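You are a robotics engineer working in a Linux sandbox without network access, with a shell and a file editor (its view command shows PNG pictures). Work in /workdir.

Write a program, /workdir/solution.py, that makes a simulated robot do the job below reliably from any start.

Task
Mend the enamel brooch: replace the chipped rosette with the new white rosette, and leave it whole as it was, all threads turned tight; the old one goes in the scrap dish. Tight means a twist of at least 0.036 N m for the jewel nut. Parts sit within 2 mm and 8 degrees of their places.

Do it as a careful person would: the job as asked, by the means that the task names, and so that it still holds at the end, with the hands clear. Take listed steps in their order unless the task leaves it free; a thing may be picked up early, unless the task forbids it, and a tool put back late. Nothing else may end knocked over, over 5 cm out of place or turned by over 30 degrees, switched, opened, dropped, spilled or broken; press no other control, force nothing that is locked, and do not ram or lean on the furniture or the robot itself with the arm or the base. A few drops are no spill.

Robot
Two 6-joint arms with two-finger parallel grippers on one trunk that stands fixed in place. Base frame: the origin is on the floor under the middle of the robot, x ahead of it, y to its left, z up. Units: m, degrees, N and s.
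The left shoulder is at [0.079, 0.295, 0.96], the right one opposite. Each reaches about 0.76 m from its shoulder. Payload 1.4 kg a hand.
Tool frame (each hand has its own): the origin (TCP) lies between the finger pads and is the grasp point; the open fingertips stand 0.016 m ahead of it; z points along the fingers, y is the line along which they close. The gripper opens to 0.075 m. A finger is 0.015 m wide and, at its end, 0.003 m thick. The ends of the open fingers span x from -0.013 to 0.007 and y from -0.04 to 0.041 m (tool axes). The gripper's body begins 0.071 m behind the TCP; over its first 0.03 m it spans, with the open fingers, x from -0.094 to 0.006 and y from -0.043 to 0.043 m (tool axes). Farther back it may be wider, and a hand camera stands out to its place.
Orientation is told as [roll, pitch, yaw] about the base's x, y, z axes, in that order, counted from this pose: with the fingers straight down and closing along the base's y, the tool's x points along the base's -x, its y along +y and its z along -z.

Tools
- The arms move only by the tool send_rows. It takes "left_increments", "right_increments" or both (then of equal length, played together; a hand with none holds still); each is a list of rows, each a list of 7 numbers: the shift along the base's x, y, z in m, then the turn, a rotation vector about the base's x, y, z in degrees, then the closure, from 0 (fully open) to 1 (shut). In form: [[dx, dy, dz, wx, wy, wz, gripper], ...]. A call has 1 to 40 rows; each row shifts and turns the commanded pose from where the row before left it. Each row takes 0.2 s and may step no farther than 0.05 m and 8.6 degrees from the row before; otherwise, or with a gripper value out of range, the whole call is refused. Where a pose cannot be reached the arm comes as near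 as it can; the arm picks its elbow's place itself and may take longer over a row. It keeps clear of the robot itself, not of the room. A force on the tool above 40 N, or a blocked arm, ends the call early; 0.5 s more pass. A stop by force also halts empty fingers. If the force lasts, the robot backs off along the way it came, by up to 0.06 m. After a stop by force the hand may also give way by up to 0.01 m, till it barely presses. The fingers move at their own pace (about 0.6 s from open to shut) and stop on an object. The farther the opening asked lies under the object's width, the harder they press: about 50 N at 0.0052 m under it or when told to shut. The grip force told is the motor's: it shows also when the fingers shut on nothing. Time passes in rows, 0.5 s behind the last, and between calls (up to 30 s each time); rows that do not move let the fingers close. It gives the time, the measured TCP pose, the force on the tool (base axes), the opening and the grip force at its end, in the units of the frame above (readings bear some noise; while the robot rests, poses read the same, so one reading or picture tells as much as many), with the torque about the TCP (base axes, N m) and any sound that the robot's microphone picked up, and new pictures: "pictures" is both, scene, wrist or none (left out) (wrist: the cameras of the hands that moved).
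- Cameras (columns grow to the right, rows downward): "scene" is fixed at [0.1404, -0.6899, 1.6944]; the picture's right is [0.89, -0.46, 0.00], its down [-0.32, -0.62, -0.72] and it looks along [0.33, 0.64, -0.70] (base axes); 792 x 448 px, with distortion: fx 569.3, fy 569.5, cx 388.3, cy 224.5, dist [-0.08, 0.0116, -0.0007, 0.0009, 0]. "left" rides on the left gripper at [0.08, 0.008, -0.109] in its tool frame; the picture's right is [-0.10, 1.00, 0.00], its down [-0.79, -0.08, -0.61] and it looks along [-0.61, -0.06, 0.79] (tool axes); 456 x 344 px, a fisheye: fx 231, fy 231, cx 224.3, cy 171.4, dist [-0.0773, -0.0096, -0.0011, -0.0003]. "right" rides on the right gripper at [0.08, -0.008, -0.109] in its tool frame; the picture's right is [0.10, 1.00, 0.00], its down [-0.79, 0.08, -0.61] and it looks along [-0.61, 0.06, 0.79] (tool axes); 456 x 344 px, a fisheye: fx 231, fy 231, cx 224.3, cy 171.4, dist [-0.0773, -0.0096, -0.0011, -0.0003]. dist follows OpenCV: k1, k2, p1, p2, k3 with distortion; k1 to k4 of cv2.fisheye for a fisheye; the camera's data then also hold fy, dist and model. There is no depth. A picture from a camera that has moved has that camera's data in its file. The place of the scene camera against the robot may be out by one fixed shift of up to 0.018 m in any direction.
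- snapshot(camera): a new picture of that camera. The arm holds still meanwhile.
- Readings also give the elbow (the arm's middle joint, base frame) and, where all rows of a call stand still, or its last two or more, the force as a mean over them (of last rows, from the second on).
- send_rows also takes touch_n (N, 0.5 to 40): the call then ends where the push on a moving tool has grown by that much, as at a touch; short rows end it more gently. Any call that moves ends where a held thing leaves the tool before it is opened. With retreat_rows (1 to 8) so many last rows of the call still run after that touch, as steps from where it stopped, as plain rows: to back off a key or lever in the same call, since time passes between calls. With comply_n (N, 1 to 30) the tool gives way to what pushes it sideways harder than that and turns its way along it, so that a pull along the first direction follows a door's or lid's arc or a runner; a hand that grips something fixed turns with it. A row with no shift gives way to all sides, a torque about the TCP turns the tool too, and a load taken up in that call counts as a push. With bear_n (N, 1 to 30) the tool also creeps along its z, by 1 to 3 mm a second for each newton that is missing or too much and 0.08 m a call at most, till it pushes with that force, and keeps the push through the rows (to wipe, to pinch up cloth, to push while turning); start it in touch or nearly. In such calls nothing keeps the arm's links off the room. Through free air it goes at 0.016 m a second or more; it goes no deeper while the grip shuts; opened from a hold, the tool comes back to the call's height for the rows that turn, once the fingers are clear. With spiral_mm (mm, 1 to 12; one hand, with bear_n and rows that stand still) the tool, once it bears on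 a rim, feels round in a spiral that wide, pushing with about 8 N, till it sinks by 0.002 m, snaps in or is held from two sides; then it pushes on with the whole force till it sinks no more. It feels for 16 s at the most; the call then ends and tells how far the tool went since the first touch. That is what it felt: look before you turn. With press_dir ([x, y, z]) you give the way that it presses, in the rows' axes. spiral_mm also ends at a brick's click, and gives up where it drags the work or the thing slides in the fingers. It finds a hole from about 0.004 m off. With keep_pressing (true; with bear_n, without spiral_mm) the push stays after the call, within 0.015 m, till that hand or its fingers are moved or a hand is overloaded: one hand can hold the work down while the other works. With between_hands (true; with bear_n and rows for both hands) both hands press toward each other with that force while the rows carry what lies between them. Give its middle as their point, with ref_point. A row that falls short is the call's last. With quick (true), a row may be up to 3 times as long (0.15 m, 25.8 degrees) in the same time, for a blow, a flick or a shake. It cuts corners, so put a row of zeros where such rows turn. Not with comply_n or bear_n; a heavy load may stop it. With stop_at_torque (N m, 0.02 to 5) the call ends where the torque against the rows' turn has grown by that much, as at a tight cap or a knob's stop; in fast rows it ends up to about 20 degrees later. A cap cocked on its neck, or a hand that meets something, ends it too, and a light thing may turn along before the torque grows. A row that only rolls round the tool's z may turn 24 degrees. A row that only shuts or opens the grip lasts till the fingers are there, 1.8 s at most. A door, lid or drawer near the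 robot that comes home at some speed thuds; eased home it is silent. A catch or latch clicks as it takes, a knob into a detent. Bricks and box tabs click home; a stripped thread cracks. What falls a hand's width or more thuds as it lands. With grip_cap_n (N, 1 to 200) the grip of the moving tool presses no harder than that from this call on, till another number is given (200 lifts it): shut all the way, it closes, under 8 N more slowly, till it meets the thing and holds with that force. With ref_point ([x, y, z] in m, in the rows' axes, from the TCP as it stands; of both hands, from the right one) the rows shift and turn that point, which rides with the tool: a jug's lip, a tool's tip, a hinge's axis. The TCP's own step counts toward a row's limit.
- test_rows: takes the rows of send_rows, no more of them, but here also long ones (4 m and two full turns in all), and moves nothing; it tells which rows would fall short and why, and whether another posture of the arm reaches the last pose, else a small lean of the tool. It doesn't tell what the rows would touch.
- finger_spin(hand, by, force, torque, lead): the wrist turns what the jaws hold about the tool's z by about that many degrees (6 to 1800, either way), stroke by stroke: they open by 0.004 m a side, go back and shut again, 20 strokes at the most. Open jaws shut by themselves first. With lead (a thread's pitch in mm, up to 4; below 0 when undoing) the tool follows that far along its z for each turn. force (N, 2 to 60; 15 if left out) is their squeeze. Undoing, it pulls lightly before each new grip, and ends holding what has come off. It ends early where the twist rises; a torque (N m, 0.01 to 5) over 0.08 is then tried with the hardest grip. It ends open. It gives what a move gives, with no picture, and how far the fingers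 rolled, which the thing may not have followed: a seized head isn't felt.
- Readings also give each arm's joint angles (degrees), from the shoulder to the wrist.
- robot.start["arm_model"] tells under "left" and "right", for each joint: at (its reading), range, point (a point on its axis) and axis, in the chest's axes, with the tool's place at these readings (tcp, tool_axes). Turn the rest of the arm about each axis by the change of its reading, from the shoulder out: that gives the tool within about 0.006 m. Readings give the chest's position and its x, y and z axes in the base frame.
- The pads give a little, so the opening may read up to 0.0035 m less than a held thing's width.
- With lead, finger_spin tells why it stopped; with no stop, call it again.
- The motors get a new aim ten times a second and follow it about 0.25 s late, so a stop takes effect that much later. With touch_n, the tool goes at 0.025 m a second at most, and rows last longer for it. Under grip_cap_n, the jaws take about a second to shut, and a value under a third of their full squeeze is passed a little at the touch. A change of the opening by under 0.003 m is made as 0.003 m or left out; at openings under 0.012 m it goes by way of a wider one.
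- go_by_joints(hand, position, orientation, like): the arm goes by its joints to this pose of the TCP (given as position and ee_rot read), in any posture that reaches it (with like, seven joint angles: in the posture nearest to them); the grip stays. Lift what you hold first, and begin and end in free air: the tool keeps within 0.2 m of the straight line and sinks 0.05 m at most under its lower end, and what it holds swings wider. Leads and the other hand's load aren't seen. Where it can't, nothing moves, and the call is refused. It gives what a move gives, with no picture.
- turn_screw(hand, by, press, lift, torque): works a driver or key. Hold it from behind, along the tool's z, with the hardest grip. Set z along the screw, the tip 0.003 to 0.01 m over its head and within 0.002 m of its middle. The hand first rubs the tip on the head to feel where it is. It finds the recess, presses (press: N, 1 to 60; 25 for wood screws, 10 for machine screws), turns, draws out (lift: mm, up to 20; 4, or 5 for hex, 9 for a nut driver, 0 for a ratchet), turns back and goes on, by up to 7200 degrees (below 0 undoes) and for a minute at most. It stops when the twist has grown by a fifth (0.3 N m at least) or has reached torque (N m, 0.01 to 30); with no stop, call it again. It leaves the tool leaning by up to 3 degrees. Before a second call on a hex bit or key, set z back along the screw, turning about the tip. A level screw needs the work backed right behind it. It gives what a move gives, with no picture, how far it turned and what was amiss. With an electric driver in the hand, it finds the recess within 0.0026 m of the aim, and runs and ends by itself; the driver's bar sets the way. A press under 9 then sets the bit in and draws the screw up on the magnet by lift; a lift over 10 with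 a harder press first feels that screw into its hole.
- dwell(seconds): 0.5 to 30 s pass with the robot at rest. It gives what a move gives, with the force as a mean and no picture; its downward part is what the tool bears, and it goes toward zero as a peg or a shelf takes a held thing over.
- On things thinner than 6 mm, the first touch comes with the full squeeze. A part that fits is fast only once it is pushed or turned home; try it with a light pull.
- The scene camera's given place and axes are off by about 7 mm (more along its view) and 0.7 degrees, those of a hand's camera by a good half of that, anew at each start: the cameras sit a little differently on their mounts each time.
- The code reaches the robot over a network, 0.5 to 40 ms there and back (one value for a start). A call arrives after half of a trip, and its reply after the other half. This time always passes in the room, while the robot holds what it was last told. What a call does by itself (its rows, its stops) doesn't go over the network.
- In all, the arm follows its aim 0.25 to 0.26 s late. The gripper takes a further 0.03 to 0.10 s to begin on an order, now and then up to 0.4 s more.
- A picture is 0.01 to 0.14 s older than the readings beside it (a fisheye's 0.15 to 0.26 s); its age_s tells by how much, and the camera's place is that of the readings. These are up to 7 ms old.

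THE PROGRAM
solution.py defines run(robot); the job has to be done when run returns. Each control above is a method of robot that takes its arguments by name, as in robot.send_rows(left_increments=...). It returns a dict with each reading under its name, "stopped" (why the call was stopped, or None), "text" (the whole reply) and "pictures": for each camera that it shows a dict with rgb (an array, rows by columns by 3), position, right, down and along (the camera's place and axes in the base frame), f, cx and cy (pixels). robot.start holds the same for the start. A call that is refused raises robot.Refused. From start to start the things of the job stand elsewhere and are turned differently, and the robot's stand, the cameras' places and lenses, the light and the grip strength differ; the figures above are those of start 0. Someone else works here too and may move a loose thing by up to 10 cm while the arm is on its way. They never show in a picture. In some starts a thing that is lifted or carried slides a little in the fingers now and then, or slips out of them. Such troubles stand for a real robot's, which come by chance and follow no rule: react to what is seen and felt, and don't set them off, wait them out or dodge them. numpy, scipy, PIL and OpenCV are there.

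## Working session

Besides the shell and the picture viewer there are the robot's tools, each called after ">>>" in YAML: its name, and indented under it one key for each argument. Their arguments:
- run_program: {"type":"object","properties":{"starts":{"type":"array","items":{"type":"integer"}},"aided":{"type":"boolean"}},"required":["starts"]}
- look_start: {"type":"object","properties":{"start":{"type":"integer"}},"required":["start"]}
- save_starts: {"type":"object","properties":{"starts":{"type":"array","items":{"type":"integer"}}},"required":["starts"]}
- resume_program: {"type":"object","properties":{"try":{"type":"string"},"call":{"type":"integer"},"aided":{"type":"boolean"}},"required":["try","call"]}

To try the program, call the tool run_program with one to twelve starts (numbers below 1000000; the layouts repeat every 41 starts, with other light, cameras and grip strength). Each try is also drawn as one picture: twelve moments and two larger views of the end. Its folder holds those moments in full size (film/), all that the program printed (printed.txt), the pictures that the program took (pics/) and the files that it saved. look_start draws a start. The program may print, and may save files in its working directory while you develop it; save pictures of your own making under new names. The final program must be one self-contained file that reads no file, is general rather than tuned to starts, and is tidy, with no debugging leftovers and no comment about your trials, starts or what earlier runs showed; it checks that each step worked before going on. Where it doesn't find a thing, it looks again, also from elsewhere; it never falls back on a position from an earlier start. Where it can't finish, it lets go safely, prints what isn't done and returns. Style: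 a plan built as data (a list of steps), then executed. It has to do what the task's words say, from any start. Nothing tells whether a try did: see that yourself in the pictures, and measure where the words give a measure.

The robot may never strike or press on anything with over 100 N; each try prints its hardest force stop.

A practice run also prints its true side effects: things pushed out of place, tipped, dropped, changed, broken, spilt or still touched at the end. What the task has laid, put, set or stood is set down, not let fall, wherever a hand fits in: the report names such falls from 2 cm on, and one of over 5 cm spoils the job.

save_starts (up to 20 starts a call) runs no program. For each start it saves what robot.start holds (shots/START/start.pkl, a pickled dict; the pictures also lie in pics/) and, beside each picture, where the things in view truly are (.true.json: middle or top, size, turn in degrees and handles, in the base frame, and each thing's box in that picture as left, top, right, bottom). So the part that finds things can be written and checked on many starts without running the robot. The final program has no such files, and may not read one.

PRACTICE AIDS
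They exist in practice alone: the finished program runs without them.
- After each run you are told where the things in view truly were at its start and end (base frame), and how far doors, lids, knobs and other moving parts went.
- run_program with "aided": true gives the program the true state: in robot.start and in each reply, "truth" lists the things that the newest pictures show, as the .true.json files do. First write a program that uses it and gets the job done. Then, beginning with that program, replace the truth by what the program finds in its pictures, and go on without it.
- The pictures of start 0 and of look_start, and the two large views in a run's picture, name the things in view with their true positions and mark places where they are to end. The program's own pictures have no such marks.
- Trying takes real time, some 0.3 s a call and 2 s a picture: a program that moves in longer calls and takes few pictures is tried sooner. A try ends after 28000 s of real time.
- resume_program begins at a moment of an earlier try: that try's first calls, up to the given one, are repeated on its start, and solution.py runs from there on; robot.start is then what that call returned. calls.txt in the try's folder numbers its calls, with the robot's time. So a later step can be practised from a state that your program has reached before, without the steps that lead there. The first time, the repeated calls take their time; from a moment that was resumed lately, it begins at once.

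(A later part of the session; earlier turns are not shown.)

View /workdir/my/v229.png

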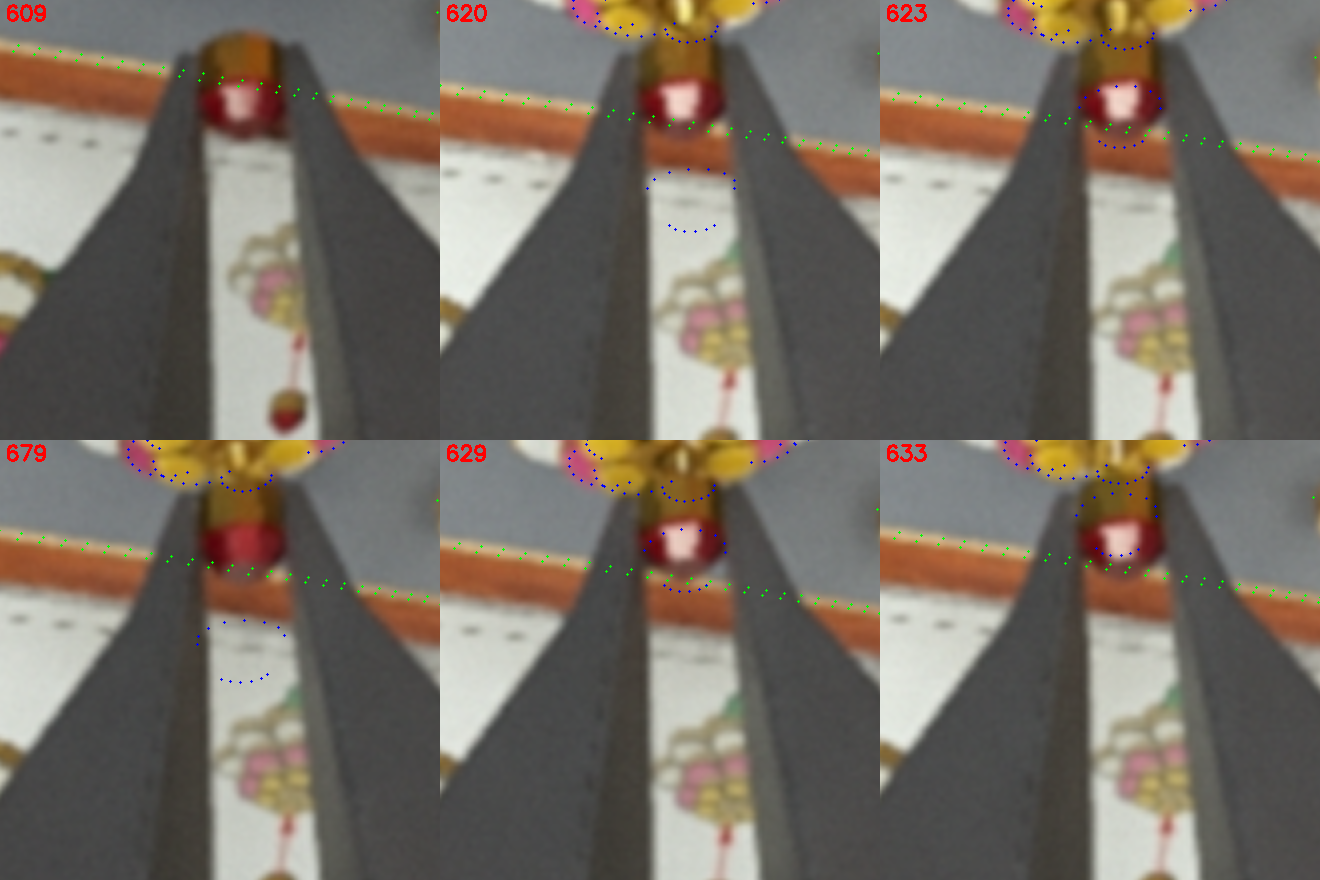

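View /workdir/my/v256.png

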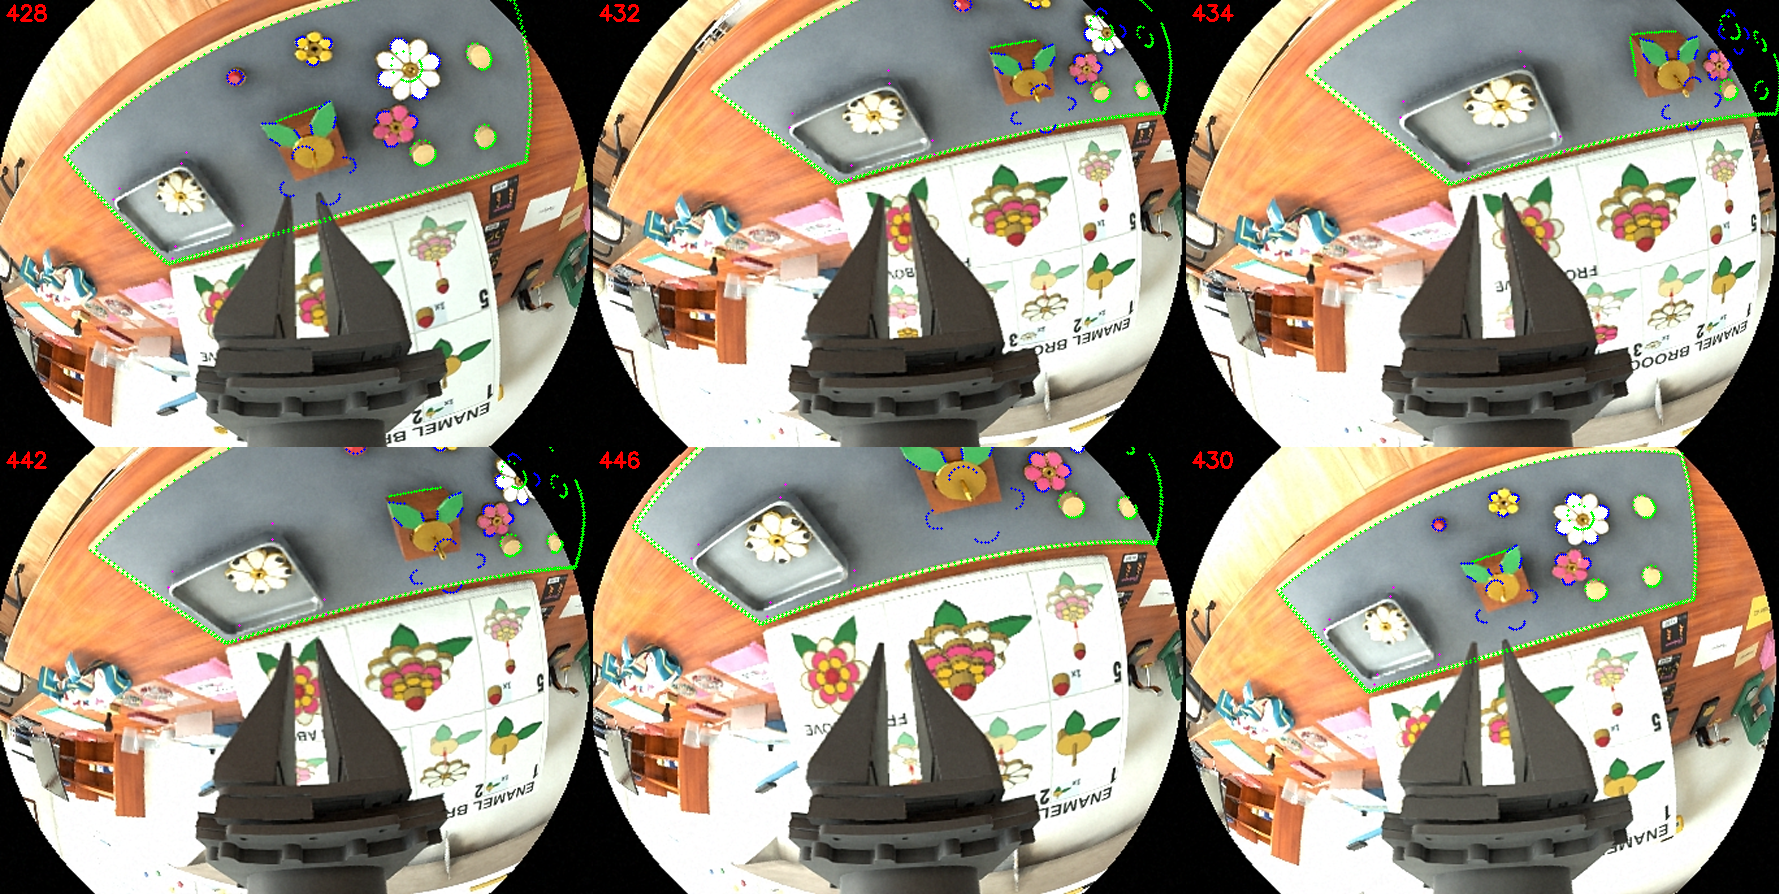

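```bash
cd /workdir; wc -l src/*.py; cat src/f_job.py | sed -n 1,480p
```

```text
   89 src/a_base.py
  171 src/b_pic.py
  134 src/c_board.py
  370 src/d_arm.py
  207 src/e_parts.py
  947 src/f_job.py
   95 src/z_dev.py
 2013 total
# ---------------------------------------------------------------- the hand among the things

SEAT = .027                 # height of the brooch's disc, on which the stack lies
TOP = .049                  # height of the post's end
LEAD_IN = .0016             # how far the nut goes on before its thread takes
THREAD = 2160.              # the nut's turn from there until it is tight
PITCH = .0006
FLATS = .0129               # the fingers shut further than this on the nut's flats, but not on its corners
SAFE = .072                 # fingertips at this height clear everything on the board
SQUEEZE = 15.               # newtons; at this grip the nut slips in the fingers at twice the twist asked for
HARD_SQUEEZE = 40.          # for undoing the tight nut
TWIST = .05                 # N m at which the nut counts as tight
PLAY = .0017                # how far the brooch may stand from the middle of its holder
AWRY = 3.5                  # how far a rosette may be turned from its place
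FINGER_HALF_WIDTH = .0055
FINGER_REACH = .0018        # how far the fingers reach beyond their outline in the pictures
SEEK = [(0, 0), (0, 0), (.0011, 0), (-.0011, 0), (0, .0011), (0, -.0011)]      # aims for a hole over the post
LEANS, ASKEW_LEANS = (0, 6, 10, 14, 18), range(-15, 66, 5)
STROKES = ((10, 90), (13, 80), (16, 70), (19, 65), (22, 60), (26, 60), (26, 45))    # lean and half the turn
CAMERA_BODY = np.array([[x, y, z] for x in (.06, .1) for y in (-.03, 0, .03) for z in (-.1, -.125)])
HOLDER = [((0, 0), .034), ((-.029, .019), .013), ((-.029, -.019), .013)]    # discs that cover block and leaves

LYING = np.array([.002, .002, .0002, .5, .5, 6])        # how far a pose may be from where it was last seen
IN_HAND = np.array([.002, .002, .0003, 1, 1, 8])
ANYWHERE = np.array([.004, .004, .0003, 1, 1, 12])


class Thing:
    def __init__(self, name, shape, level=None):
        self.name, self.shape = name, shape
        self.level = level              # its place in the brooch's stack
        self.pose = None                # on the board, as last seen
        self.lost = True                # not known to be at that pose
        self.askew = False              # leaning or lying on other things
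        self.on_post = False
        self.angle = None               # of its petals on the finished brooch

    @property
    def place(self):
        return self.pose[:3, 3]

    def stand(self, T, z):
        """Notes it as standing level at height z, where T has it."""
        self.pose, self.lost, self.askew = shift(*T[:2, 3], z) @ turn("z", yaw_of(T)), False, False

    def update(self, T):
        """Notes a small move; what stands level stays level at its height."""
        if self.askew:
            self.pose = T
        else:
            self.stand(T, self.place[2])

    def alike(self, T, spin=0.):
        """Of the poses that look like T, the one nearest to its last pose turned by `spin`."""
        change = yaw_of(T) - spin - (0 if self.pose is None else yaw_of(self.pose))
        return T @ turn("z", wrap(change, self.shape.period) - change)


def hand_points(opening):
    """Points all over both fingers and round the camera, in the tool's frame."""
    t = np.linspace(0, 1, 6)[:, None, None, None]
    points = np.vstack([(b[None, :, None] * t + b[None, None, :] * (1 - t)).reshape(-1, 3) for b in FINGER_BODIES])
    points = np.unique(points, axis=0) + [0, opening / 2, 0]
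    return np.vstack([points, points * [1, -1, 1], CAMERA_BODY])


class Mender:
    def __init__(self, robot):
        self.robot, self.arm, self.picture = robot, None, None
        self.things = {thing.name: thing for thing in (
            Thing("back", BACK), Thing("chipped rosette", WHITE, 0), Thing("new rosette", WHITE, 0),
            Thing("pink rosette", PINK, 1), Thing("yellow rosette", YELLOW, 2), Thing("jewel nut", NUT, 3),
            Thing("dish", DISH))}
        self.back, self.nut, self.dish = (self.things[name] for name in ("back", "jewel nut", "dish"))
        self.held = self.grasp = self.in_hand = None    # the thing, its pose in the tool when taken, and now
        self.unseen = 0                                 # pictures in a row that did not show it
        self.screwed = THREAD                           # how far the nut is turned on

    # -- seeing

    def cover(self, over=-1., but=()):
        """Pixels of the last picture that are covered by things higher than `over`."""
        mask = np.zeros(self.picture.hidden.shape, bool)
        for thing in self.things.values():
            T = self.arm.tool @ self.in_hand if thing is self.held else thing.pose
            if T is not None and thing not in but and T[2, 3] > over:
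                mask |= self.picture.outline(self.arm.tool @ self.arm.mount, apply(T, thing.shape.corners()))
        return grow(mask, 1)

    def view(self, thing, z):
        """The last picture, with the pixels in which a thing at height z would be covered."""
        covered = self.cover(z + (-.001 if thing is self.back else .001), [thing, self.dish])
        if z < BLOCK_HEIGHT - .004:
            covered |= self.picture.outline(self.picture.camera, BLOCK_CORNERS)
        return self.picture, covered

    def look(self):
        """Takes a picture and updates the hand's pose, the brooch and what is held."""
        picture = self.picture = self.arm.snapshot()
        picture.covered = self.cover()
        found = self.arm.register(picture)
        if not found:
            self.arm.jostled()
            found = self.arm.register(picture)
        log_look(self, found)
        if not found:
            raise Setback("the board is not where it was")
        picture.balance(MAT_POINTS)
        if self.held:
            self.see_held()
        if self.back.pose is not None:
            self.see_back()

    def see_back(self):
        """Updates the brooch's place, and tells whether it shows seated in its holder."""
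        T = self.see(self.back, self.back.pose)
        if T is None or np.abs(T[:2, 3]).max() > PLAY:
            return False
        self.back.stand(T, SEAT)
        for thing in self.stack():
            thing.pose[:2, 3] = self.back.place[:2]
        return True

    def stack(self):
        return [thing for thing in self.things.values() if thing.on_post]

    def see(self, thing, guess, sigma=LYING):
        """Where a thing shows close to a guess, or None."""
        T, share = thing.shape.fit([self.view(thing, guess[2, 3])], guess, sigma)
        log_fit(self, thing, T, share)
        return T if share > (.35 if thing.askew else .6) else None

    def follow_up(self, thing, sigma=LYING):
        """Updates a lying thing's pose, and tells whether it still shows there."""
        T = self.see(thing, thing.pose, sigma)
        if T is not None:
            thing.update(T)
        return T is not None

    def see_held(self):
        tool = self.arm.tool
        T = self.see(self.held, tool @ self.grasp, IN_HAND)
        self.unseen = self.unseen + 1 if T is None else 0
        if T is not None:
            change = untwist(inv(tool @ self.in_hand) @ T)
            self.in_hand = self.in_hand @ twist(change * (1 if np.linalg.norm(change[:3]) > .0006 else .5))
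        self.held.pose = tool @ self.in_hand

    def has_slid(self):
        slide = inv(self.grasp) @ self.in_hand
        return self.unseen > 1 or np.linalg.norm(slide[:3, 3]) > .0018 or tilt_of(slide) > 4

    def search(self, thing, refuted):
        """The likeliest pose of a part anywhere in the last picture, the post included, or None."""
        def best(fits):
            return best_of((T, share) for T, share in fits if share > .55 and shape.has_colour(picture, T)
                           and all(np.linalg.norm(T[:3, 3] - place) > .015 for place in refuted))

        picture, shape, eye = self.picture, thing.shape, self.picture.camera[:3, 3]
        rays = list(shape.likely_places(picture, self.cover(but=[thing, self.dish])))
        guesses = [shift(*(eye + ray * (z + shape.face - eye[2]) / ray[2])[:2], z)
                   for ray in rays for z in {self.support(eye + ray), 0}]
        if thing.level == len(self.stack()):
            guesses.append(shift(*self.back.place[:2], self.seat_of(thing)))
            rays.append(guesses[-1][:3, 3] + .004 * UP - eye)
        fits = [shape.fit_any_turn([self.view(thing, guess[2, 3])], guess, ANYWHERE) for guess in guesses]
        if best(fits)[1] < .85:
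            guesses = [guess for ray in rays for guess in shape.likely_poses(*self.view(thing, SEAT), ray)]
            fits += [shape.fit_freely([self.view(thing, guess[2, 3])], guess) for guess in guesses]
        log_fit(self, thing, *best(fits))
        return best(fits)[0]

    def confirm(self, thing, guess):
        """Looks at a likely pose from two more places. If all pictures agree, notes how the part lies there."""
        shape, views = thing.shape, [self.view(thing, guess[2, 3])]
        ray = guess[:3, 3] - self.picture.camera[:3, 3]
        for side in (-.06, .06):
            self.travel(next(self.lookouts(guess[:2, 3] + (0, side)), self.arm.tool))
            self.look()
            views.append(self.view(thing, guess[2, 3]))
        rough = [shape.fit_freely(views, shift(*ray * rise / ray[2]) @ guess, 8) for rise in (0, -.012, .012, .024)]
        T, share = shape.fit_freely(views, best_of(rough)[0])
        log_fit(self, thing, T, share)
        if share < .62 or tilt_of(T) > 75:
            return False
        T, on_post = thing.alike(T), thing.level == len(self.stack()) and self.is_centred(T)
        z = self.seat_of(thing) if on_post else self.support(T[:3, 3])
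        thing.stand(T, z)
        if abs(T[2, 3] - z) > .003 or shape.radius * np.sin(np.radians(tilt_of(T))) > .002:
            thing.pose, thing.askew = T, True
        thing.on_post = on_post and not thing.askew
        return True

    def seat_of(self, thing):
        """The height of a part's foot when it is on the post."""
        if thing is self.nut:
            return TOP - LEAD_IN - PITCH * np.clip(self.screwed, 0, THREAD) / 360
        return SEAT + thing.level * WHITE.height

    def is_centred(self, T, within=.002):
        return np.linalg.norm((T[:3, 3] - self.back.place)[:2]) < within

    def measure_stack(self, drag=0.):
        """Looks at the brooch from above and notes how its parts lie, expecting them turned by about `drag`."""
        self.travel(self.over_brooch(SAFE))
        self.look()
        if not self.see_back():
            raise Setback("the brooch is not to be seen in its holder")
        for thing in self.stack():
            thing.stand(thing.pose, self.seat_of(thing))
            views = [self.view(thing, thing.place[2])]
            T, share = thing.shape.fit_any_turn(views, thing.pose, LYING * [.5, .5, 1, 1, 1, 2])
            log_fit(self, thing, T, share)
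            if share < .5:
                raise Setback(f"the {thing.name} is not to be seen on the brooch")
            thing.stand(thing.alike(T, drag), thing.place[2])

    def awry(self, thing):
        """The turn that would bring a rosette back to the way it lay on the brooch."""
        return wrap(thing.angle + yaw_of(self.back.pose) - yaw_of(thing.pose))

    def support(self, point):
        """The height of what a small thing at this place lies on."""
        if np.linalg.norm(PEGS - point[:2], axis=1).min() < PEG_RADIUS:
            return PEG_HEIGHT
        if self.dish.pose is not None and (np.abs(apply(inv(self.dish.pose), point)[:2]) < DISH.half).all():
            return DISH.floor
        return 0. if (np.abs(point[:2]) < BOARD).all() else -.009

    def lookouts(self, near=(0, 0)):
        """Poses from which the board is seen well, the one nearest to a place first."""
        spots = [(min(near[0], 0) - .03, .7 * near[1], .11), (-.05, 0, .16), (-.05, -.1, .13), (-.05, .1, .13),
                 (.03, .06, .12), (.03, -.06, .12), (-.12, 0, .13)]
        for spot in map(np.array, spots):
            for lean in (0, 10, 20, 30):
                target = grip_pose(spot, self.arm.heading(spot) / 2, lean)
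                if self.arm.ease([target]) > 15:
                    yield target
                    break

    def views(self, thing):
        """Offers the last picture, then new ones from one lookout after another."""
        yield
        for target in self.lookouts((0, 0) if thing.pose is None else thing.place[:2]):
            self.travel(target)
            self.look()
            yield

    def find_board(self):
        """Finds the board anew from above."""
        for target in self.lookouts():
            self.travel(target)
            picture = self.picture = self.arm.snapshot()
            if self.arm.relocate(picture):
                picture.balance(MAT_POINTS)
                return
        raise Trouble("the brooch board is not to be seen")

    def find(self, thing):
        """Makes sure where a part is, looking from several places."""
        refuted = []
        for _ in self.views(thing):
            if not thing.lost and self.follow_up(thing):
                return
            thing.on_post, was_on_post = False, thing.on_post
            guess = self.search(thing, refuted)
            if guess is not None and self.confirm(thing, guess):
                return
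            thing.on_post, refuted = was_on_post, [] if guess is None else [guess[:3, 3], *refuted[:1]]
        raise Trouble(f"the {thing.name} is not to be seen")

    def find_flat(self, thing):
        """Finds a part; one that lies askew is taken up and laid flat on the mat."""
        self.find(thing)
        if thing.askew:
            self.take(thing)
            self.lay_down()
            self.find(thing)

    def find_dish(self):
        """Makes sure where the dish is; a faint match will do if it bears out the known place."""
        best = (None, .025)
        for _ in self.views(self.dish):
            T, score = DISH.find(self.picture, self.cover(but=[self.dish]))
            log_fit(self, self.dish, T, score)
            if .02 < score < .045 and self.dish.pose is not None and np.linalg.norm(T[:3, 3] - self.dish.place) < .012:
                return
            best = max(best, (T, score), key=lambda f: f[1])
            if score >= .045:
                break
        if best[0] is None:
            raise Trouble("the scrap dish is not to be seen")
        self.dish.pose = best[0]

    # -- choosing grips and places

    def grip_at(self, T, yaw, lean):
        """The tool's pose for gripping a thing at T, with the fingers' lowest corner level with its foot."""
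        corner = -.001 if tilt_of(T) > .1 else .0002 if T[2, 3] < DISH.floor + .001 else -.0003
        height = corner + FINGER_REACH + FINGER_HALF_WIDTH * abs(np.sin(np.radians(lean)))
        return T @ grip_pose(height * UP, yaw - yaw_of(T), lean)

    def over_brooch(self, height):
        """The tool's pose with the fingertips at this height over the post, as upright as is easy."""
        targets = [grip_pose(height * UP, 0, lean) for lean in LEANS]
        return next((target for target in targets if self.arm.ease([target]) > 22), targets[-1])

    def span(self, thing):
        """The opening with which the fingers go round a thing."""
        return np.clip(2 * thing.shape.radius + .016, .036, OPENING)

    def obstacles(self, but):
        """Middle, radius and height of cylinders that cover all on the board except the dish and one thing."""
        found = [(peg, PEG_RADIUS, PEG_HEIGHT) for peg in PEGS]
        found += [(middle, radius, SEAT) for middle, radius in HOLDER] + [((0, 0), .003, TOP)]
        return found + [(t.place[:2], t.shape.radius + .002, t.place[2] + t.shape.height) for t in self.things.values()
                        if t.pose is not None and t not in (but, self.back, self.dish, self.held)]

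    def room(self, tool, opening, but):
        """How far the hand at this pose keeps from the other things on the board."""
        points = apply(tool, hand_points(opening))
        gaps = [np.maximum(np.linalg.norm(points[:, :2] - middle, axis=1) - radius, points[:, 2] - top)
                for middle, radius, top in self.obstacles(but)]
        in_dish = apply(inv(self.dish.pose), points)
        to_rim = np.abs((np.abs(in_dish[:, :2]) - DISH.half + .003).max(1)) - .003
        gaps.append(np.maximum(to_rim, in_dish[:, 2] - DISH.height))
        return min(np.min(gaps), apply(tool, CAMERA_BODY)[:, 2].min())

    def gap_round(self, T, thing):
        """How far a thing at T keeps from all others and from the mat's border."""
        gaps = [np.linalg.norm(T[:2, 3] - middle) - radius for middle, radius, _ in self.obstacles(thing)]
        gaps.append((np.abs(apply(inv(self.dish.pose), T[:3, 3])[:2]) - DISH.half).max())
        gaps.append((MAT - np.abs(T[:2, 3])).min() + .008)
        return min(gaps) - thing.shape.radius

    def choose_grip(self, thing, goal, leans):
        """Hand yaw and lean for taking a thing between two petals each side, and for bringing it to a goal."""
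        shape, choices = thing.shape, []
        step, first = (15, 0) if shape is NUT else (shape.period, yaw_of(thing.pose) + shape.period / 2 - 90)
        for yaw in wrap(first + np.arange(0, 360, step / 2 if thing.askew else step)):
            for lean in ASKEW_LEANS if thing.askew else leans:
                tool = self.grip_at(thing.pose, yaw, lean)
                tools = [tool] + ([] if goal is None else [goal @ inv(thing.pose) @ tool])
                ease = self.arm.ease(tools + [shift(z=.04) @ t for t in tools])
                if ease > 3:
                    room = 1 if thing.on_post else self.room(tool, self.span(thing), thing)
                    room = min(room, apply(tool, hand_points(self.span(thing)))[:, 2].min() + .003)
                    awry = sum(abs(wrap(hand_yaw(t) - self.arm.heading(t[:3, 3]) / 2)) for t in tools) / len(tools)
                    steep, roll = max(abs(lean), 180 - tilt_of(tool)), np.degrees(np.arcsin(abs(tool[2, 1])))
                    cost = steep + steep ** 2 / 30 + 2 * roll + awry / 6 + max(EASY - ease, 0) ** 2 / 25
                    choices.append((cost + max(.005 - room, 0) * 6000 + max(-room, 0) * 30000, yaw, lean))
        if not choices:
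            raise Trouble(f"the {thing.name} is out of the arm's reach")
        return min(choices)[1:]

    def free_spot(self):
        """A pose on the mat for the held thing, with room for the fingers and within easy reach.

        A thing that sits very slanted in the fingers is tipped, so that the hand need not lean too far.
        """
        thing, R = self.held, pose(self.in_hand[:3, :3])
        lean = np.degrees(np.arcsin(-R[0, 2]))
        tip = lean - np.clip(lean, -3, 24)
        tipped = shift(z=thing.shape.radius * abs(np.sin(np.radians(tip)))) @ inv(R) @ turn("y", tip) @ R
        for spin in (0, 45, -45, 90, -90, 135, -135):
            choices = []
            for x, y in product(np.arange(-.075, .07, .015), np.arange(-.21, .211, .015)):
                spot = shift(x, y, 0) @ turn("z", yaw_of(thing.pose) + spin) @ tipped
                room = self.gap_round(spot, thing)
                room = min(room, self.room(self.carrying(spot), self.span(thing), thing)) if room > .004 else 0
                if room > .004:
                    choices.append((np.hypot(x, y) + 6 * max(.018 - room, 0), spot))
            best = (np.inf, None)
            for cost, spot in sorted(choices, key=lambda c: c[0]):
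                if cost < best[0]:
                    ease = self.arm.ease([self.carrying(spot), shift(z=SAFE) @ self.carrying(spot)])
                    cost += .004 * max(EASY - ease, 0) if ease > 12 else np.inf
                    best = min(best, (cost, spot), key=lambda b: b[0])
            if best[1] is not None:
                return best[1]
        raise Trouble(f"there is no free spot for the {thing.name}")

    def dish_spot(self):
        """The pose for the held rosette in the dish, tilted no more than the arm's reach demands."""
        thing, choices = self.held, []
        ahead = self.arm.heading(self.dish.place)
        for tilt in range(0, 31, 5):
            for yaw in range(-180, 180, 15):
                lift = DISH.floor + (thing.shape.radius + .003) * np.sin(np.radians(tilt))
                spot = shift(*self.dish.place[:2], lift) @ turn("z", ahead) @ turn("y", -tilt) @ turn("z", yaw)
                tool = self.carrying(spot)
                ease = self.arm.ease([tool, shift(z=SAFE) @ tool])
                if ease > 3:
                    room = self.room(tool, self.arm.opening + .008, thing)
                    awry = abs(wrap(hand_yaw(tool) - ahead / 2))
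                    choices.append((tilt + awry / 10 + max(20 - ease, 0) + max(.008 - room, 0) * 3000, spot))
        if not choices:
            raise Trouble("the dish is out of the arm's reach")
        return min(choices, key=lambda c: c[0])[1]

    # -- moving

    def check_grip(self):
        if self.held and self.arm.opening < 1.5 * self.held.shape.radius:
            thing, self.held = self.held, None
            thing.lost = True
            raise Setback(f"the {thing.name} slipped out of the fingers")

    def above(self, tool):
        """This pose lifted clear of all things, and drawn in a little where the arm would stretch too far."""
        tip = apply(tool, TIP)
        inward, up = -ring(np.radians(self.arm.heading(tip))), (SAFE - tip[2]) * UP
        targets = [shift(*up + way * inward) @ tool for way in np.arange(0, .03, .003)]
        return next((target for target in targets if self.arm.ease([target]) > 5), targets[0])

    def rise(self):
        if self.arm.tip[2] < SAFE - .006:
            self.arm.go(self.above(self.arm.tool), .008)
        self.check_grip()

    def withdraw(self):
        """Takes the lifted hand to the highest lookout."""
        self.arm.go(max(self.lookouts(), key=lambda target: target[2, 3], default=self.arm.tool))

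    def travel(self, target):
        """Goes to a pose, over the top of everything unless it is straight above or below."""
        arm, there = self.arm, apply(target, TIP)
        if np.linalg.norm((there - arm.tip)[:2]) > .008 or abs(wrap(hand_yaw(target) - hand_yaw(arm.tool))) > 10:
            self.rise()
            if there[2] < SAFE - .006:
                arm.go(self.above(target))
                self.check_grip()
                self.look()
        arm.go(target, .02 if there[2] > SAFE - .006 else .008)
        self.check_grip()

    def align(self, goal, across, height, watch=None, rounds=7):
        """Looks and nudges in turn until the tool is at goal(), which follows what the pictures show."""
        point = self.in_hand[:3, 3] if self.held else TIP
        for _ in range(rounds):
            self.look()
            if watch and not self.follow_up(watch) and not watch.on_post:
                watch.lost = True
                raise Setback(f"the {watch.name} is not where it was")
            log_align(self, goal(), point)
            if self.arm.is_near(goal(), across, height, point=point):
                return
            self.arm.creep(goal(), .7 * across, .7 * height, point=point, tries=4)
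            self.check_grip()
        if not self.arm.is_near(goal(), 2 * across, 2 * height, 3, point):
            raise Setback("the hand does not get to its place")

    def close_on(self, thing, grip, across, height, squeeze=SQUEEZE):
        """Brings the open fingers to the pose grip() and shuts them; once more if the arm sags or starts up."""
        arm, opening = self.arm, self.arm.opening
        for _ in range(4):
            self.align(grip, across, height, None if thing.on_post and thing is self.nut else thing)
            arm.shut(squeeze)
            arm.jostled()
            gripped = 1.65 * thing.shape.radius < arm.opening < 2 * thing.shape.radius + .002
            if gripped and abs(arm.miss(grip())[2]) < height + .0012:
                return
            log("regrip", arm.opening * 1e3, arm.miss(grip())[2] * 1e3)
            arm.set_opening(opening)
        thing.lost = True
        raise Setback(f"the fingers missed the {thing.name}")

    def hold(self, thing):
        """Notes how the thing, which still stands on its support, sits between the shut fingers."""
        self.look()
        self.follow_up(thing, LYING * [1, 1, 1, 1, 1, 2])
        self.held, self.unseen, thing.on_post = thing, 0, False
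        self.grasp = self.in_hand = inv(self.arm.tool) @ thing.pose

    def grip(self, thing, goal=None, leans=LEANS):
        """Takes hold of a thing that has been found."""
        arm = self.arm
        yaw, lean = self.choose_grip(thing, goal, leans)
        log("take", thing.name, yaw, lean)
        turned = yaw_of(thing.pose)
```

```bash
cd /workdir; cat src/f_job.py | sed -n 481,1000p
```

```text
        def grip():
            return self.grip_at(thing.pose, yaw + (yaw_of(thing.pose) - turned) * (thing is not self.nut), lean)

        hover = shift(z=thing.shape.height + .008)
        self.rise()
        arm.set_opening(self.span(thing))
        self.travel(shift(z=.004) @ hover @ grip())
        self.align(lambda: hover @ grip(), .002, .003, thing)
        arm.creep(shift(z=.002) @ grip(), .001, .001)
        tolerances = (.0015, .0018) if thing.askew else (.0009, .0007)
        self.close_on(thing, grip, *tolerances)
        for swing in (15, -30):
            if thing is self.nut and arm.opening > FLATS:       # held by its corners it might roll
                log("corners", arm.opening * 1e3)
                yaw += swing
                arm.set_opening(self.span(thing))
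                arm.go(shift(z=.003) @ grip(), free=False)
                self.close_on(thing, grip, *tolerances)
        self.hold(thing)

    def take(self, thing, goal=None, leans=LEANS):
        """Grips a thing and lifts it clear."""
        self.grip(thing, goal, leans)
        if self.is_centred(thing.pose, .003):
            self.slide_to(TOP + .004)
        self.rise()

    def carrying(self, T):
        """The tool's pose at which the held thing is at T."""
        return T @ inv(self.in_hand)

    def along_post(self, z, yaw=None, aside=(0, 0)):
        """The tool's pose at which the held thing is level on the post's axis, at this height."""
        yaw = yaw_of(self.arm.tool @ self.in_hand) if yaw is None else yaw
        return self.carrying(shift(*(self.back.place[:2] + aside), z) @ turn("z", yaw))

    def press(self, target, across, tries=3):
        """Nudges the held thing toward a tool pose, as far as it goes."""
        self.arm.creep(target, across, .0006, point=self.in_hand[:3, 3], free=False, stride=.003, tries=tries)
        self.check_grip()
        self.arm.jostled()

    def push(self, target, across=.0007, tries=3):
        self.press(target, across, tries)
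        self.look()

    def slide_to(self, z):
        """Slides the held thing along the post in short stretches, keeping it centred."""
        for patience in np.linspace(.0007, .002, 8):
            now = self.held.place[2]
            if abs(z - now) < patience or now > z > TOP:
                break
            self.push(self.along_post(now + np.clip(z - now, -.008, .008)))
            log("slide", self.held.place * 1e3)

    def release(self):
        thing, self.held = self.held, None
        self.arm.set_opening(np.clip(self.arm.opening + .012, .036, OPENING))
        self.arm.jostled()
        return thing

    def set_down(self, T):
        """Lowers the held thing to the pose T until it stands, and lets go."""
        arm = self.arm
        self.travel(shift(z=.016) @ self.carrying(T))
        self.align(lambda: shift(z=.006) @ self.carrying(T), .002, .002)
        self.press(shift(z=-.0005) @ self.carrying(T), .002)
        self.held.stand(arm.tool @ self.in_hand, self.support(T[:3, 3]))
        self.held.lost = tilt_of(T) > 8
        self.release()
        self.rise()
        self.look()

    def lay_down(self):
        self.set_down(self.free_spot())

    def offer(self, yaw, aside, above, depth):
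        """Centres the held thing's hole a little above the post's end, and pushes it down by up to `depth`."""
        self.align(lambda: self.along_post(TOP + above, yaw, aside), .0005, .001)
        log("over post", aside)
        if self.has_slid():
            raise Setback(f"the {self.held.name} has slid in the fingers")
        self.push(self.along_post(TOP - depth, yaw, aside), .0006, 2)
        log("pushed", self.held.place * 1e3)

    def meet_post(self, yaw):
        """Gets the held rosette onto the end of the post."""
        self.travel(self.along_post(TOP + .02, yaw))
        for aside in SEEK:
            self.offer(yaw, aside, .002, .004)
            if self.is_centred(self.held.pose) and self.held.place[2] < TOP - .0018:
                return
            self.arm.creep(self.along_post(TOP + .002, yaw), .001, .001, point=self.in_hand[:3, 3], free=False)
        raise Setback(f"the {self.held.name} does not go on the post")

    def turn_rosette(self, thing, lead):
        """Turns a rosette on the post to `lead` degrees short of its place; those above it go along."""
        angle = self.awry(thing) + lead
        self.grip(thing, turn("z", angle) @ thing.pose)
        thing.on_post = True
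        for _ in range(int(abs(angle) / 2) + 5):
            left = self.awry(thing) + lead
            if abs(left) < 1:
                break
            self.push(self.along_post(self.seat_of(thing), yaw_of(thing.pose) + np.clip(left, -2.5, 2.5)), .0008)
        self.leave_on_post()
        for upper in self.stack()[thing.level + 1:]:
            upper.pose = upper.pose @ turn("z", angle)

    def recover(self):
        """After a setback: empties the hand, lifts it clear, and finds the board and the top of the stack again."""
        self.arm.send([self.arm.command] * 3)
        with suppress(Setback):
            self.check_grip()
        thing = self.held
        if thing:
            thing.pose = self.arm.tool @ self.in_hand
            if thing is self.nut and self.is_centred(thing.pose, .003) and thing.place[2] < TOP + .006:
                caught = not self.comes_off()
            else:
                caught = self.is_centred(thing.pose) and thing.place[2] < TOP - .001
            if caught:
                self.leave_on_post()
        else:
            self.arm.set_opening(min(self.arm.opening + .012 * (self.arm.closure == 1), OPENING))
        self.rise()
        self.find_board()
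        if self.held:
            self.lay_down()
        elif self.stack():
            self.find(self.stack()[-1])

    def leave_on_post(self):
        thing = self.release()
        thing.stand(shift(*self.back.place) @ turn("z", yaw_of(thing.pose)), self.seat_of(thing))
        thing.on_post = True

    # -- the nut

    def stroke_range(self):
        """The lean and the two hand yaws between which the nut is turned."""
        middle, nut = self.arm.heading(self.back.place), shift(z=TOP)
        for ease, (lean, half) in product((EASY - 5, 25, 12), STROKES):
            if self.arm.ease([self.grip_at(nut, yaw, lean) for yaw in middle + np.linspace(-half, half, 5)]) > ease:
                return lean, middle - half, middle + half
        raise Trouble("the nut is out of the arm's reach")

    def grip_nut(self, yaw, lean, squeeze=SQUEEZE):
        """Swings the open fingers round the nut to this yaw and shuts them on it."""
        def grip():
            return shift(z=.0016) @ self.grip_at(self.nut.pose, yaw, lean)

        arm = self.arm
        arm.set_opening(self.span(self.nut))
        if np.linalg.norm(arm.miss(grip())[:3]) < .006:
            arm.go(grip(), free=False)
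        else:
            self.travel(shift(z=.02) @ grip())
            self.align(lambda: shift(z=.014) @ grip(), .002, .003)
        self.close_on(self.nut, grip, .0012, .001, squeeze)

    def turn_nut(self, angle, rise=0., **options):
        """Turns the gripped nut about the post. Tells whether a rising twist ended the turn."""
        arm, axis, before = self.arm, shift(*self.back.place), hand_yaw(self.arm.tool)
        target = shift(z=rise) @ axis @ turn("z", angle) @ inv(axis) @ arm.tool
        try:
            arm.go(target, free=False, point=apply(inv(arm.tool), self.nut.place), **options)
            resists = False
        except Stopped as stop:
            resists = "torque" in str(stop)
            if not resists:
                raise
        arm.jostled()
        gone = angle / 2 + wrap(hand_yaw(arm.tool) - before - angle / 2)
        self.screwed -= gone
        self.nut.pose[2, 3] = self.seat_of(self.nut)
        log_turn(self, angle, gone)
        return resists

    def pulls_free(self, start):
        """Pulls the held nut up a little from this tool pose and tells whether the brooch stayed behind."""
        rosette = self.things["pink rosette"]
        seat, foot = self.seat_of(rosette), self.seat_of(self.nut)
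        spin, face = turn("z", yaw_of(rosette.pose)), rosette.shape.face * UP
        for lift, doubt in ((.0035, .0008), (.0058, 0)):
            self.push(shift(z=lift) @ start, .001)
            guesses = shift(z=seat) @ spin, shift(*self.nut.place + (seat - foot) * UP) @ spin
            views, eye = [self.view(rosette, seat)], self.picture.camera[:3, 3]
            T, share = best_of(rosette.shape.fit_any_turn(views, guess, ANYWHERE) for guess in guesses)
            sight = unit(apply(T, face) - eye)
            staying, hanging = (np.linalg.norm(np.cross(sight, apply(guess, face) - eye)) for guess in guesses)
            log("pull", (self.nut.place[2] - foot) * 1e3, staying * 1e3, hanging * 1e3, share)
            if share < .5 or hanging < staying - doubt:
                return False
        return self.nut.place[2] > TOP + .001

    def comes_off(self):
        """Tells whether the held nut is free of the thread. If not, it is back at its height on the post."""
        self.look()
        foot = self.seat_of(self.nut)
        start = shift(z=foot - self.nut.place[2]) @ self.arm.tool if self.has_slid() else self.along_post(foot)
        for _ in range(3):
            if self.pulls_free(start):
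                return True
            for patience in np.linspace(.0007, .002, 6):
                if self.arm.miss(start, self.in_hand[:3, 3])[2] < -patience:
                    self.push(start)
            T = self.see(self.nut, shift(*self.back.place[:2], foot))
            if T is not None and self.is_centred(T):
                break
        return False

    def unscrew(self):
        """Turns the nut until it comes away in the fingers."""
        lean, low, high = self.stroke_range()
        stroke, middle = high - low, (high + low) / 2
        log("strokes", lean, low, high)
        while self.screwed > .6 * stroke:
            left = self.screwed - stroke / 2
            angle = left / np.ceil(left / stroke)
            self.grip_nut(middle - angle / 2, lean, HARD_SQUEEZE if self.screwed > THREAD - 90 else SQUEEZE)
            self.turn_nut(angle)
        for _ in range(12):
            inward = stroke / 3 * (self.screwed <= 0)       # a nut that was pressed back has to take anew
            self.grip_nut(low + inward, lean)
            self.hold(self.nut)
            if inward:
                self.turn_nut(-inward)
            self.turn_nut(stroke, .0005)
            if self.comes_off():
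                self.screwed = 0.
                return self.rise()
            self.leave_on_post()
        raise Trouble("the nut does not come off")

    def start_nut(self):
        """Takes the nut, sets it on the post and turns it until its thread holds."""
        lean, low, high = self.stroke_range()
        self.take(self.nut, leans=[lean])
        start = np.clip(0, low + 110, high)
        for aside in SEEK:
            yaw = yaw_of(self.nut.pose) + wrap(start - hand_yaw(self.arm.tool))
            self.travel(self.along_post(TOP + .02, yaw))
            self.screwed = 0.
            self.offer(yaw, aside, .0035, LEAD_IN + .001)
            self.turn_nut(low - start, -.001)
            if not self.comes_off():
                return self.leave_on_post()
        raise Setback("the nut's thread does not take")

    def run_down(self):
        """Turns the nut on until, gripped anew, it resists at once with the twist that counts as tight."""
        lean, low, high = self.stroke_range()
        resisted = False
        while self.screwed < 2 * THREAD:
            before = self.screwed
            feel = {"stop_at_torque": TWIST} if before > THREAD - 600 else {}
            self.grip_nut(high, lean, SQUEEZE * (1.7 if before > THREAD + 300 else 1))
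            resists = self.turn_nut(low - high, .0003, **feel)
            log("tight?", resists, self.screwed)
            if resisted and resists and self.screwed - before < 45:
                self.screwed = THREAD
                return self.arm.set_opening(self.span(self.nut))
            resisted = resists
        raise Trouble("the nut does not get tight")

    def loosen(self):
        lean, low, high = self.stroke_range()
        self.grip_nut((low + high) / 2 - 40, lean, HARD_SQUEEZE)
        self.turn_nut(80)
        self.arm.set_opening(self.span(self.nut))

    # -- the steps

    def choose_arm(self):
        """Finds the board, in the first pictures or from further places, and parks the arm that is farther off."""
        left, right = arms = [Arm(self.robot, side) for side in ("left", "right")]
        for seer, other, y in ((right, left, None), (left, right, None), (right, left, -.05), (right, left, -.3),
                               (left, right, .05), (left, right, .3)):
            if y is None:
                picture = seer.finger_pictures[0]
                picture.hide_hand(seer.mount, 8)
            else:
                other.park()
                seer.hover(.36, y)
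                picture = seer.snapshot()
            if seer.find_board(picture):
                board = inv(seer.base)
                arm, idle = sorted(arms, key=lambda a: np.linalg.norm(a.pivots[0] - board[:3, 3]))
                idle.park()
                arm.start_tracking(inv(board))
                self.arm = arm
                return
        raise Trouble("the brooch board is not to be seen")

    def survey(self):
        """Measures the camera's place on the hand, the brooch as it is, and the loose things."""
        arm = self.arm
        self.withdraw()
        arm.calibrate()
        self.find_board()
        self.back.pose = shift(z=SEAT)
        for name in ("chipped rosette", "pink rosette", "yellow rosette", "jewel nut"):
            self.things[name].stand(np.eye(4), self.seat_of(self.things[name]))
            self.things[name].on_post = True
        for opening, height in ((.03, .09), (.05, SAFE)):
            arm.set_opening(opening)
            self.travel(self.over_brooch(height))
            arm.calibrate()
        self.measure_stack()
        for thing in self.stack():
            thing.angle = yaw_of(thing.pose) - yaw_of(self.back.pose)
        new, old = self.things["new rosette"], self.things["chipped rosette"]
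        self.find(new)
        new.angle = yaw_of(new.alike(old.pose)) - yaw_of(self.back.pose)
        self.find_dish()

    def lift_off(self, thing):
        if thing is self.nut:
            self.unscrew()
        else:
            if thing.on_post:
                self.measure_stack(5)
            self.take(thing)

    def lay_aside(self, name):
        thing = self.things[name]
        if not thing.on_post:
            self.find_flat(thing)
        if thing.on_post:
            self.lift_off(thing)
            self.lay_down()
            self.find_flat(thing)
        if thing.on_post:
            raise Setback(f"the {name} is still on the post")

    def scrap(self, name):
        thing = self.things[name]
        if not thing.on_post:
            self.find(thing)
        if not self.in_dish(thing):
            if thing.askew:
                self.find_flat(thing)
            self.find_dish()
            self.lift_off(thing)
            for _ in range(3):
                was = self.dish.place
                self.travel(shift(z=SAFE) @ self.carrying(self.dish_spot()))
                self.look()
                self.find_dish()
                if np.linalg.norm(self.dish.place - was) < .012:
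                    break
            self.set_down(self.dish_spot())
        self.find(thing)
        self.find_dish()
        if not self.in_dish(thing):
            raise Setback(f"the {name} is not in the dish")

    def in_dish(self, thing):
        return (np.abs(apply(inv(self.dish.pose), thing.place)[:2]) < DISH.half - .02).all()

    def thread_on(self, name):
        """Lays a rosette on the post, a little short of its place, as the nut will drag it along."""
        thing = self.things[name]
        self.find_flat(thing)
        if not thing.on_post:
            yaw = yaw_of(thing.pose) + self.awry(thing) + 4 + thing.level
            self.take(thing, shift(z=self.seat_of(thing)) @ turn("z", yaw))
            self.meet_post(yaw)
            self.slide_to(self.seat_of(thing))
            self.leave_on_post()
            self.rise()
            self.look()
        thing.on_post = self.follow_up(thing) and self.is_centred(thing.pose)
        log("laid", thing.on_post, (thing.place - self.back.place) * 1e3, self.awry(thing))
        if not thing.on_post:
            thing.lost = True
            raise Setback(f"the {name} does not sit on the post")

    def screw_on(self, name):
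        self.find_flat(self.nut)
        if not self.nut.on_post:
            self.start_nut()
            self.measure_stack(10)

    def tighten(self, name):
        """Turns the nut tight. Where that drags rosettes round, eases it off again and turns them back."""
        self.screw_on(name)
        rosettes = self.stack()[:-1]
        for _ in range(5):
            self.run_down()
            self.measure_stack()
            log("awry", np.array([self.awry(thing) for thing in rosettes]))
            if all(abs(self.awry(thing)) < AWRY for thing in rosettes):
                return
            self.loosen()
            self.measure_stack()
            log("awry loose", np.array([self.awry(thing) for thing in rosettes]))
            for thing in rosettes:
                if abs(self.awry(thing) + 1.5) > 1.7:
                    self.turn_rosette(thing, 1.5)
                    self.measure_stack()
                    log("awry turned", np.array([self.awry(thing) for thing in rosettes]))
        self.run_down()

    def inspect(self):
        self.measure_stack()
        self.withdraw()
        for thing in self.stack():
            if not self.is_centred(thing.pose) or thing is not self.nut and abs(self.awry(thing)) > 2 * AWRY:
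                raise Setback(f"the {thing.name} is not in its place")

    # -- running the steps

    def carry_out(self, action, *arguments):
        """Does one step, starting it afresh after each setback."""
        for attempt in range(ATTEMPTS):
            try:
                if attempt and self.arm:
                    self.recover()
                return action(self, *arguments)
            except Setback as setback:
                reason = str(setback)
                print(f"Setback: {reason}")
        raise Trouble(reason)

    def give_up(self):
        """Sets down what is held, by feel if it cannot be done by sight, and lifts the hand clear."""
        with suppress(Trouble, self.robot.Refused):
            self.recover()
        if self.held:
            with suppress(Trouble, self.robot.Refused):
                self.arm.go(shift(z=-self.arm.tip[2]) @ self.arm.tool, .004, free=False, touch_n=8)
        with suppress(Trouble, self.robot.Refused):
            self.release()
            self.rise()


ATTEMPTS = 6
PLAN = [
    ("find the board", Mender.choose_arm),
    ("measure the brooch and find the new rosette and the dish", Mender.survey),
    ("unscrew the jewel nut and lay it aside", Mender.lay_aside, "jewel nut"),
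    ("lay the yellow rosette aside", Mender.lay_aside, "yellow rosette"),
    ("lay the pink rosette aside", Mender.lay_aside, "pink rosette"),
    ("put the chipped rosette in the scrap dish", Mender.scrap, "chipped rosette"),
    ("put the new rosette on the post", Mender.thread_on, "new rosette"),
    ("put the pink rosette on the post", Mender.thread_on, "pink rosette"),
    ("put the yellow rosette on the post", Mender.thread_on, "yellow rosette"),
    ("start the jewel nut on its thread", Mender.screw_on, "jewel nut"),
    ("turn the jewel nut tight", Mender.tighten, "jewel nut"),
    ("check the brooch and take the hand clear", Mender.inspect),
]


def run(robot):
    mender = Mender(robot)
    for index, (_, *step) in enumerate(PLAN):
        try:
            mender.carry_out(*step)
        except (Trouble, robot.Refused) as trouble:
            if mender.arm:
                mender.give_up()
            print(f"Stopped, as {trouble}. Not done: " + "; ".join(title for title, *_ in PLAN[index:]) + ".")
            return
    print("The brooch is mended.")
```

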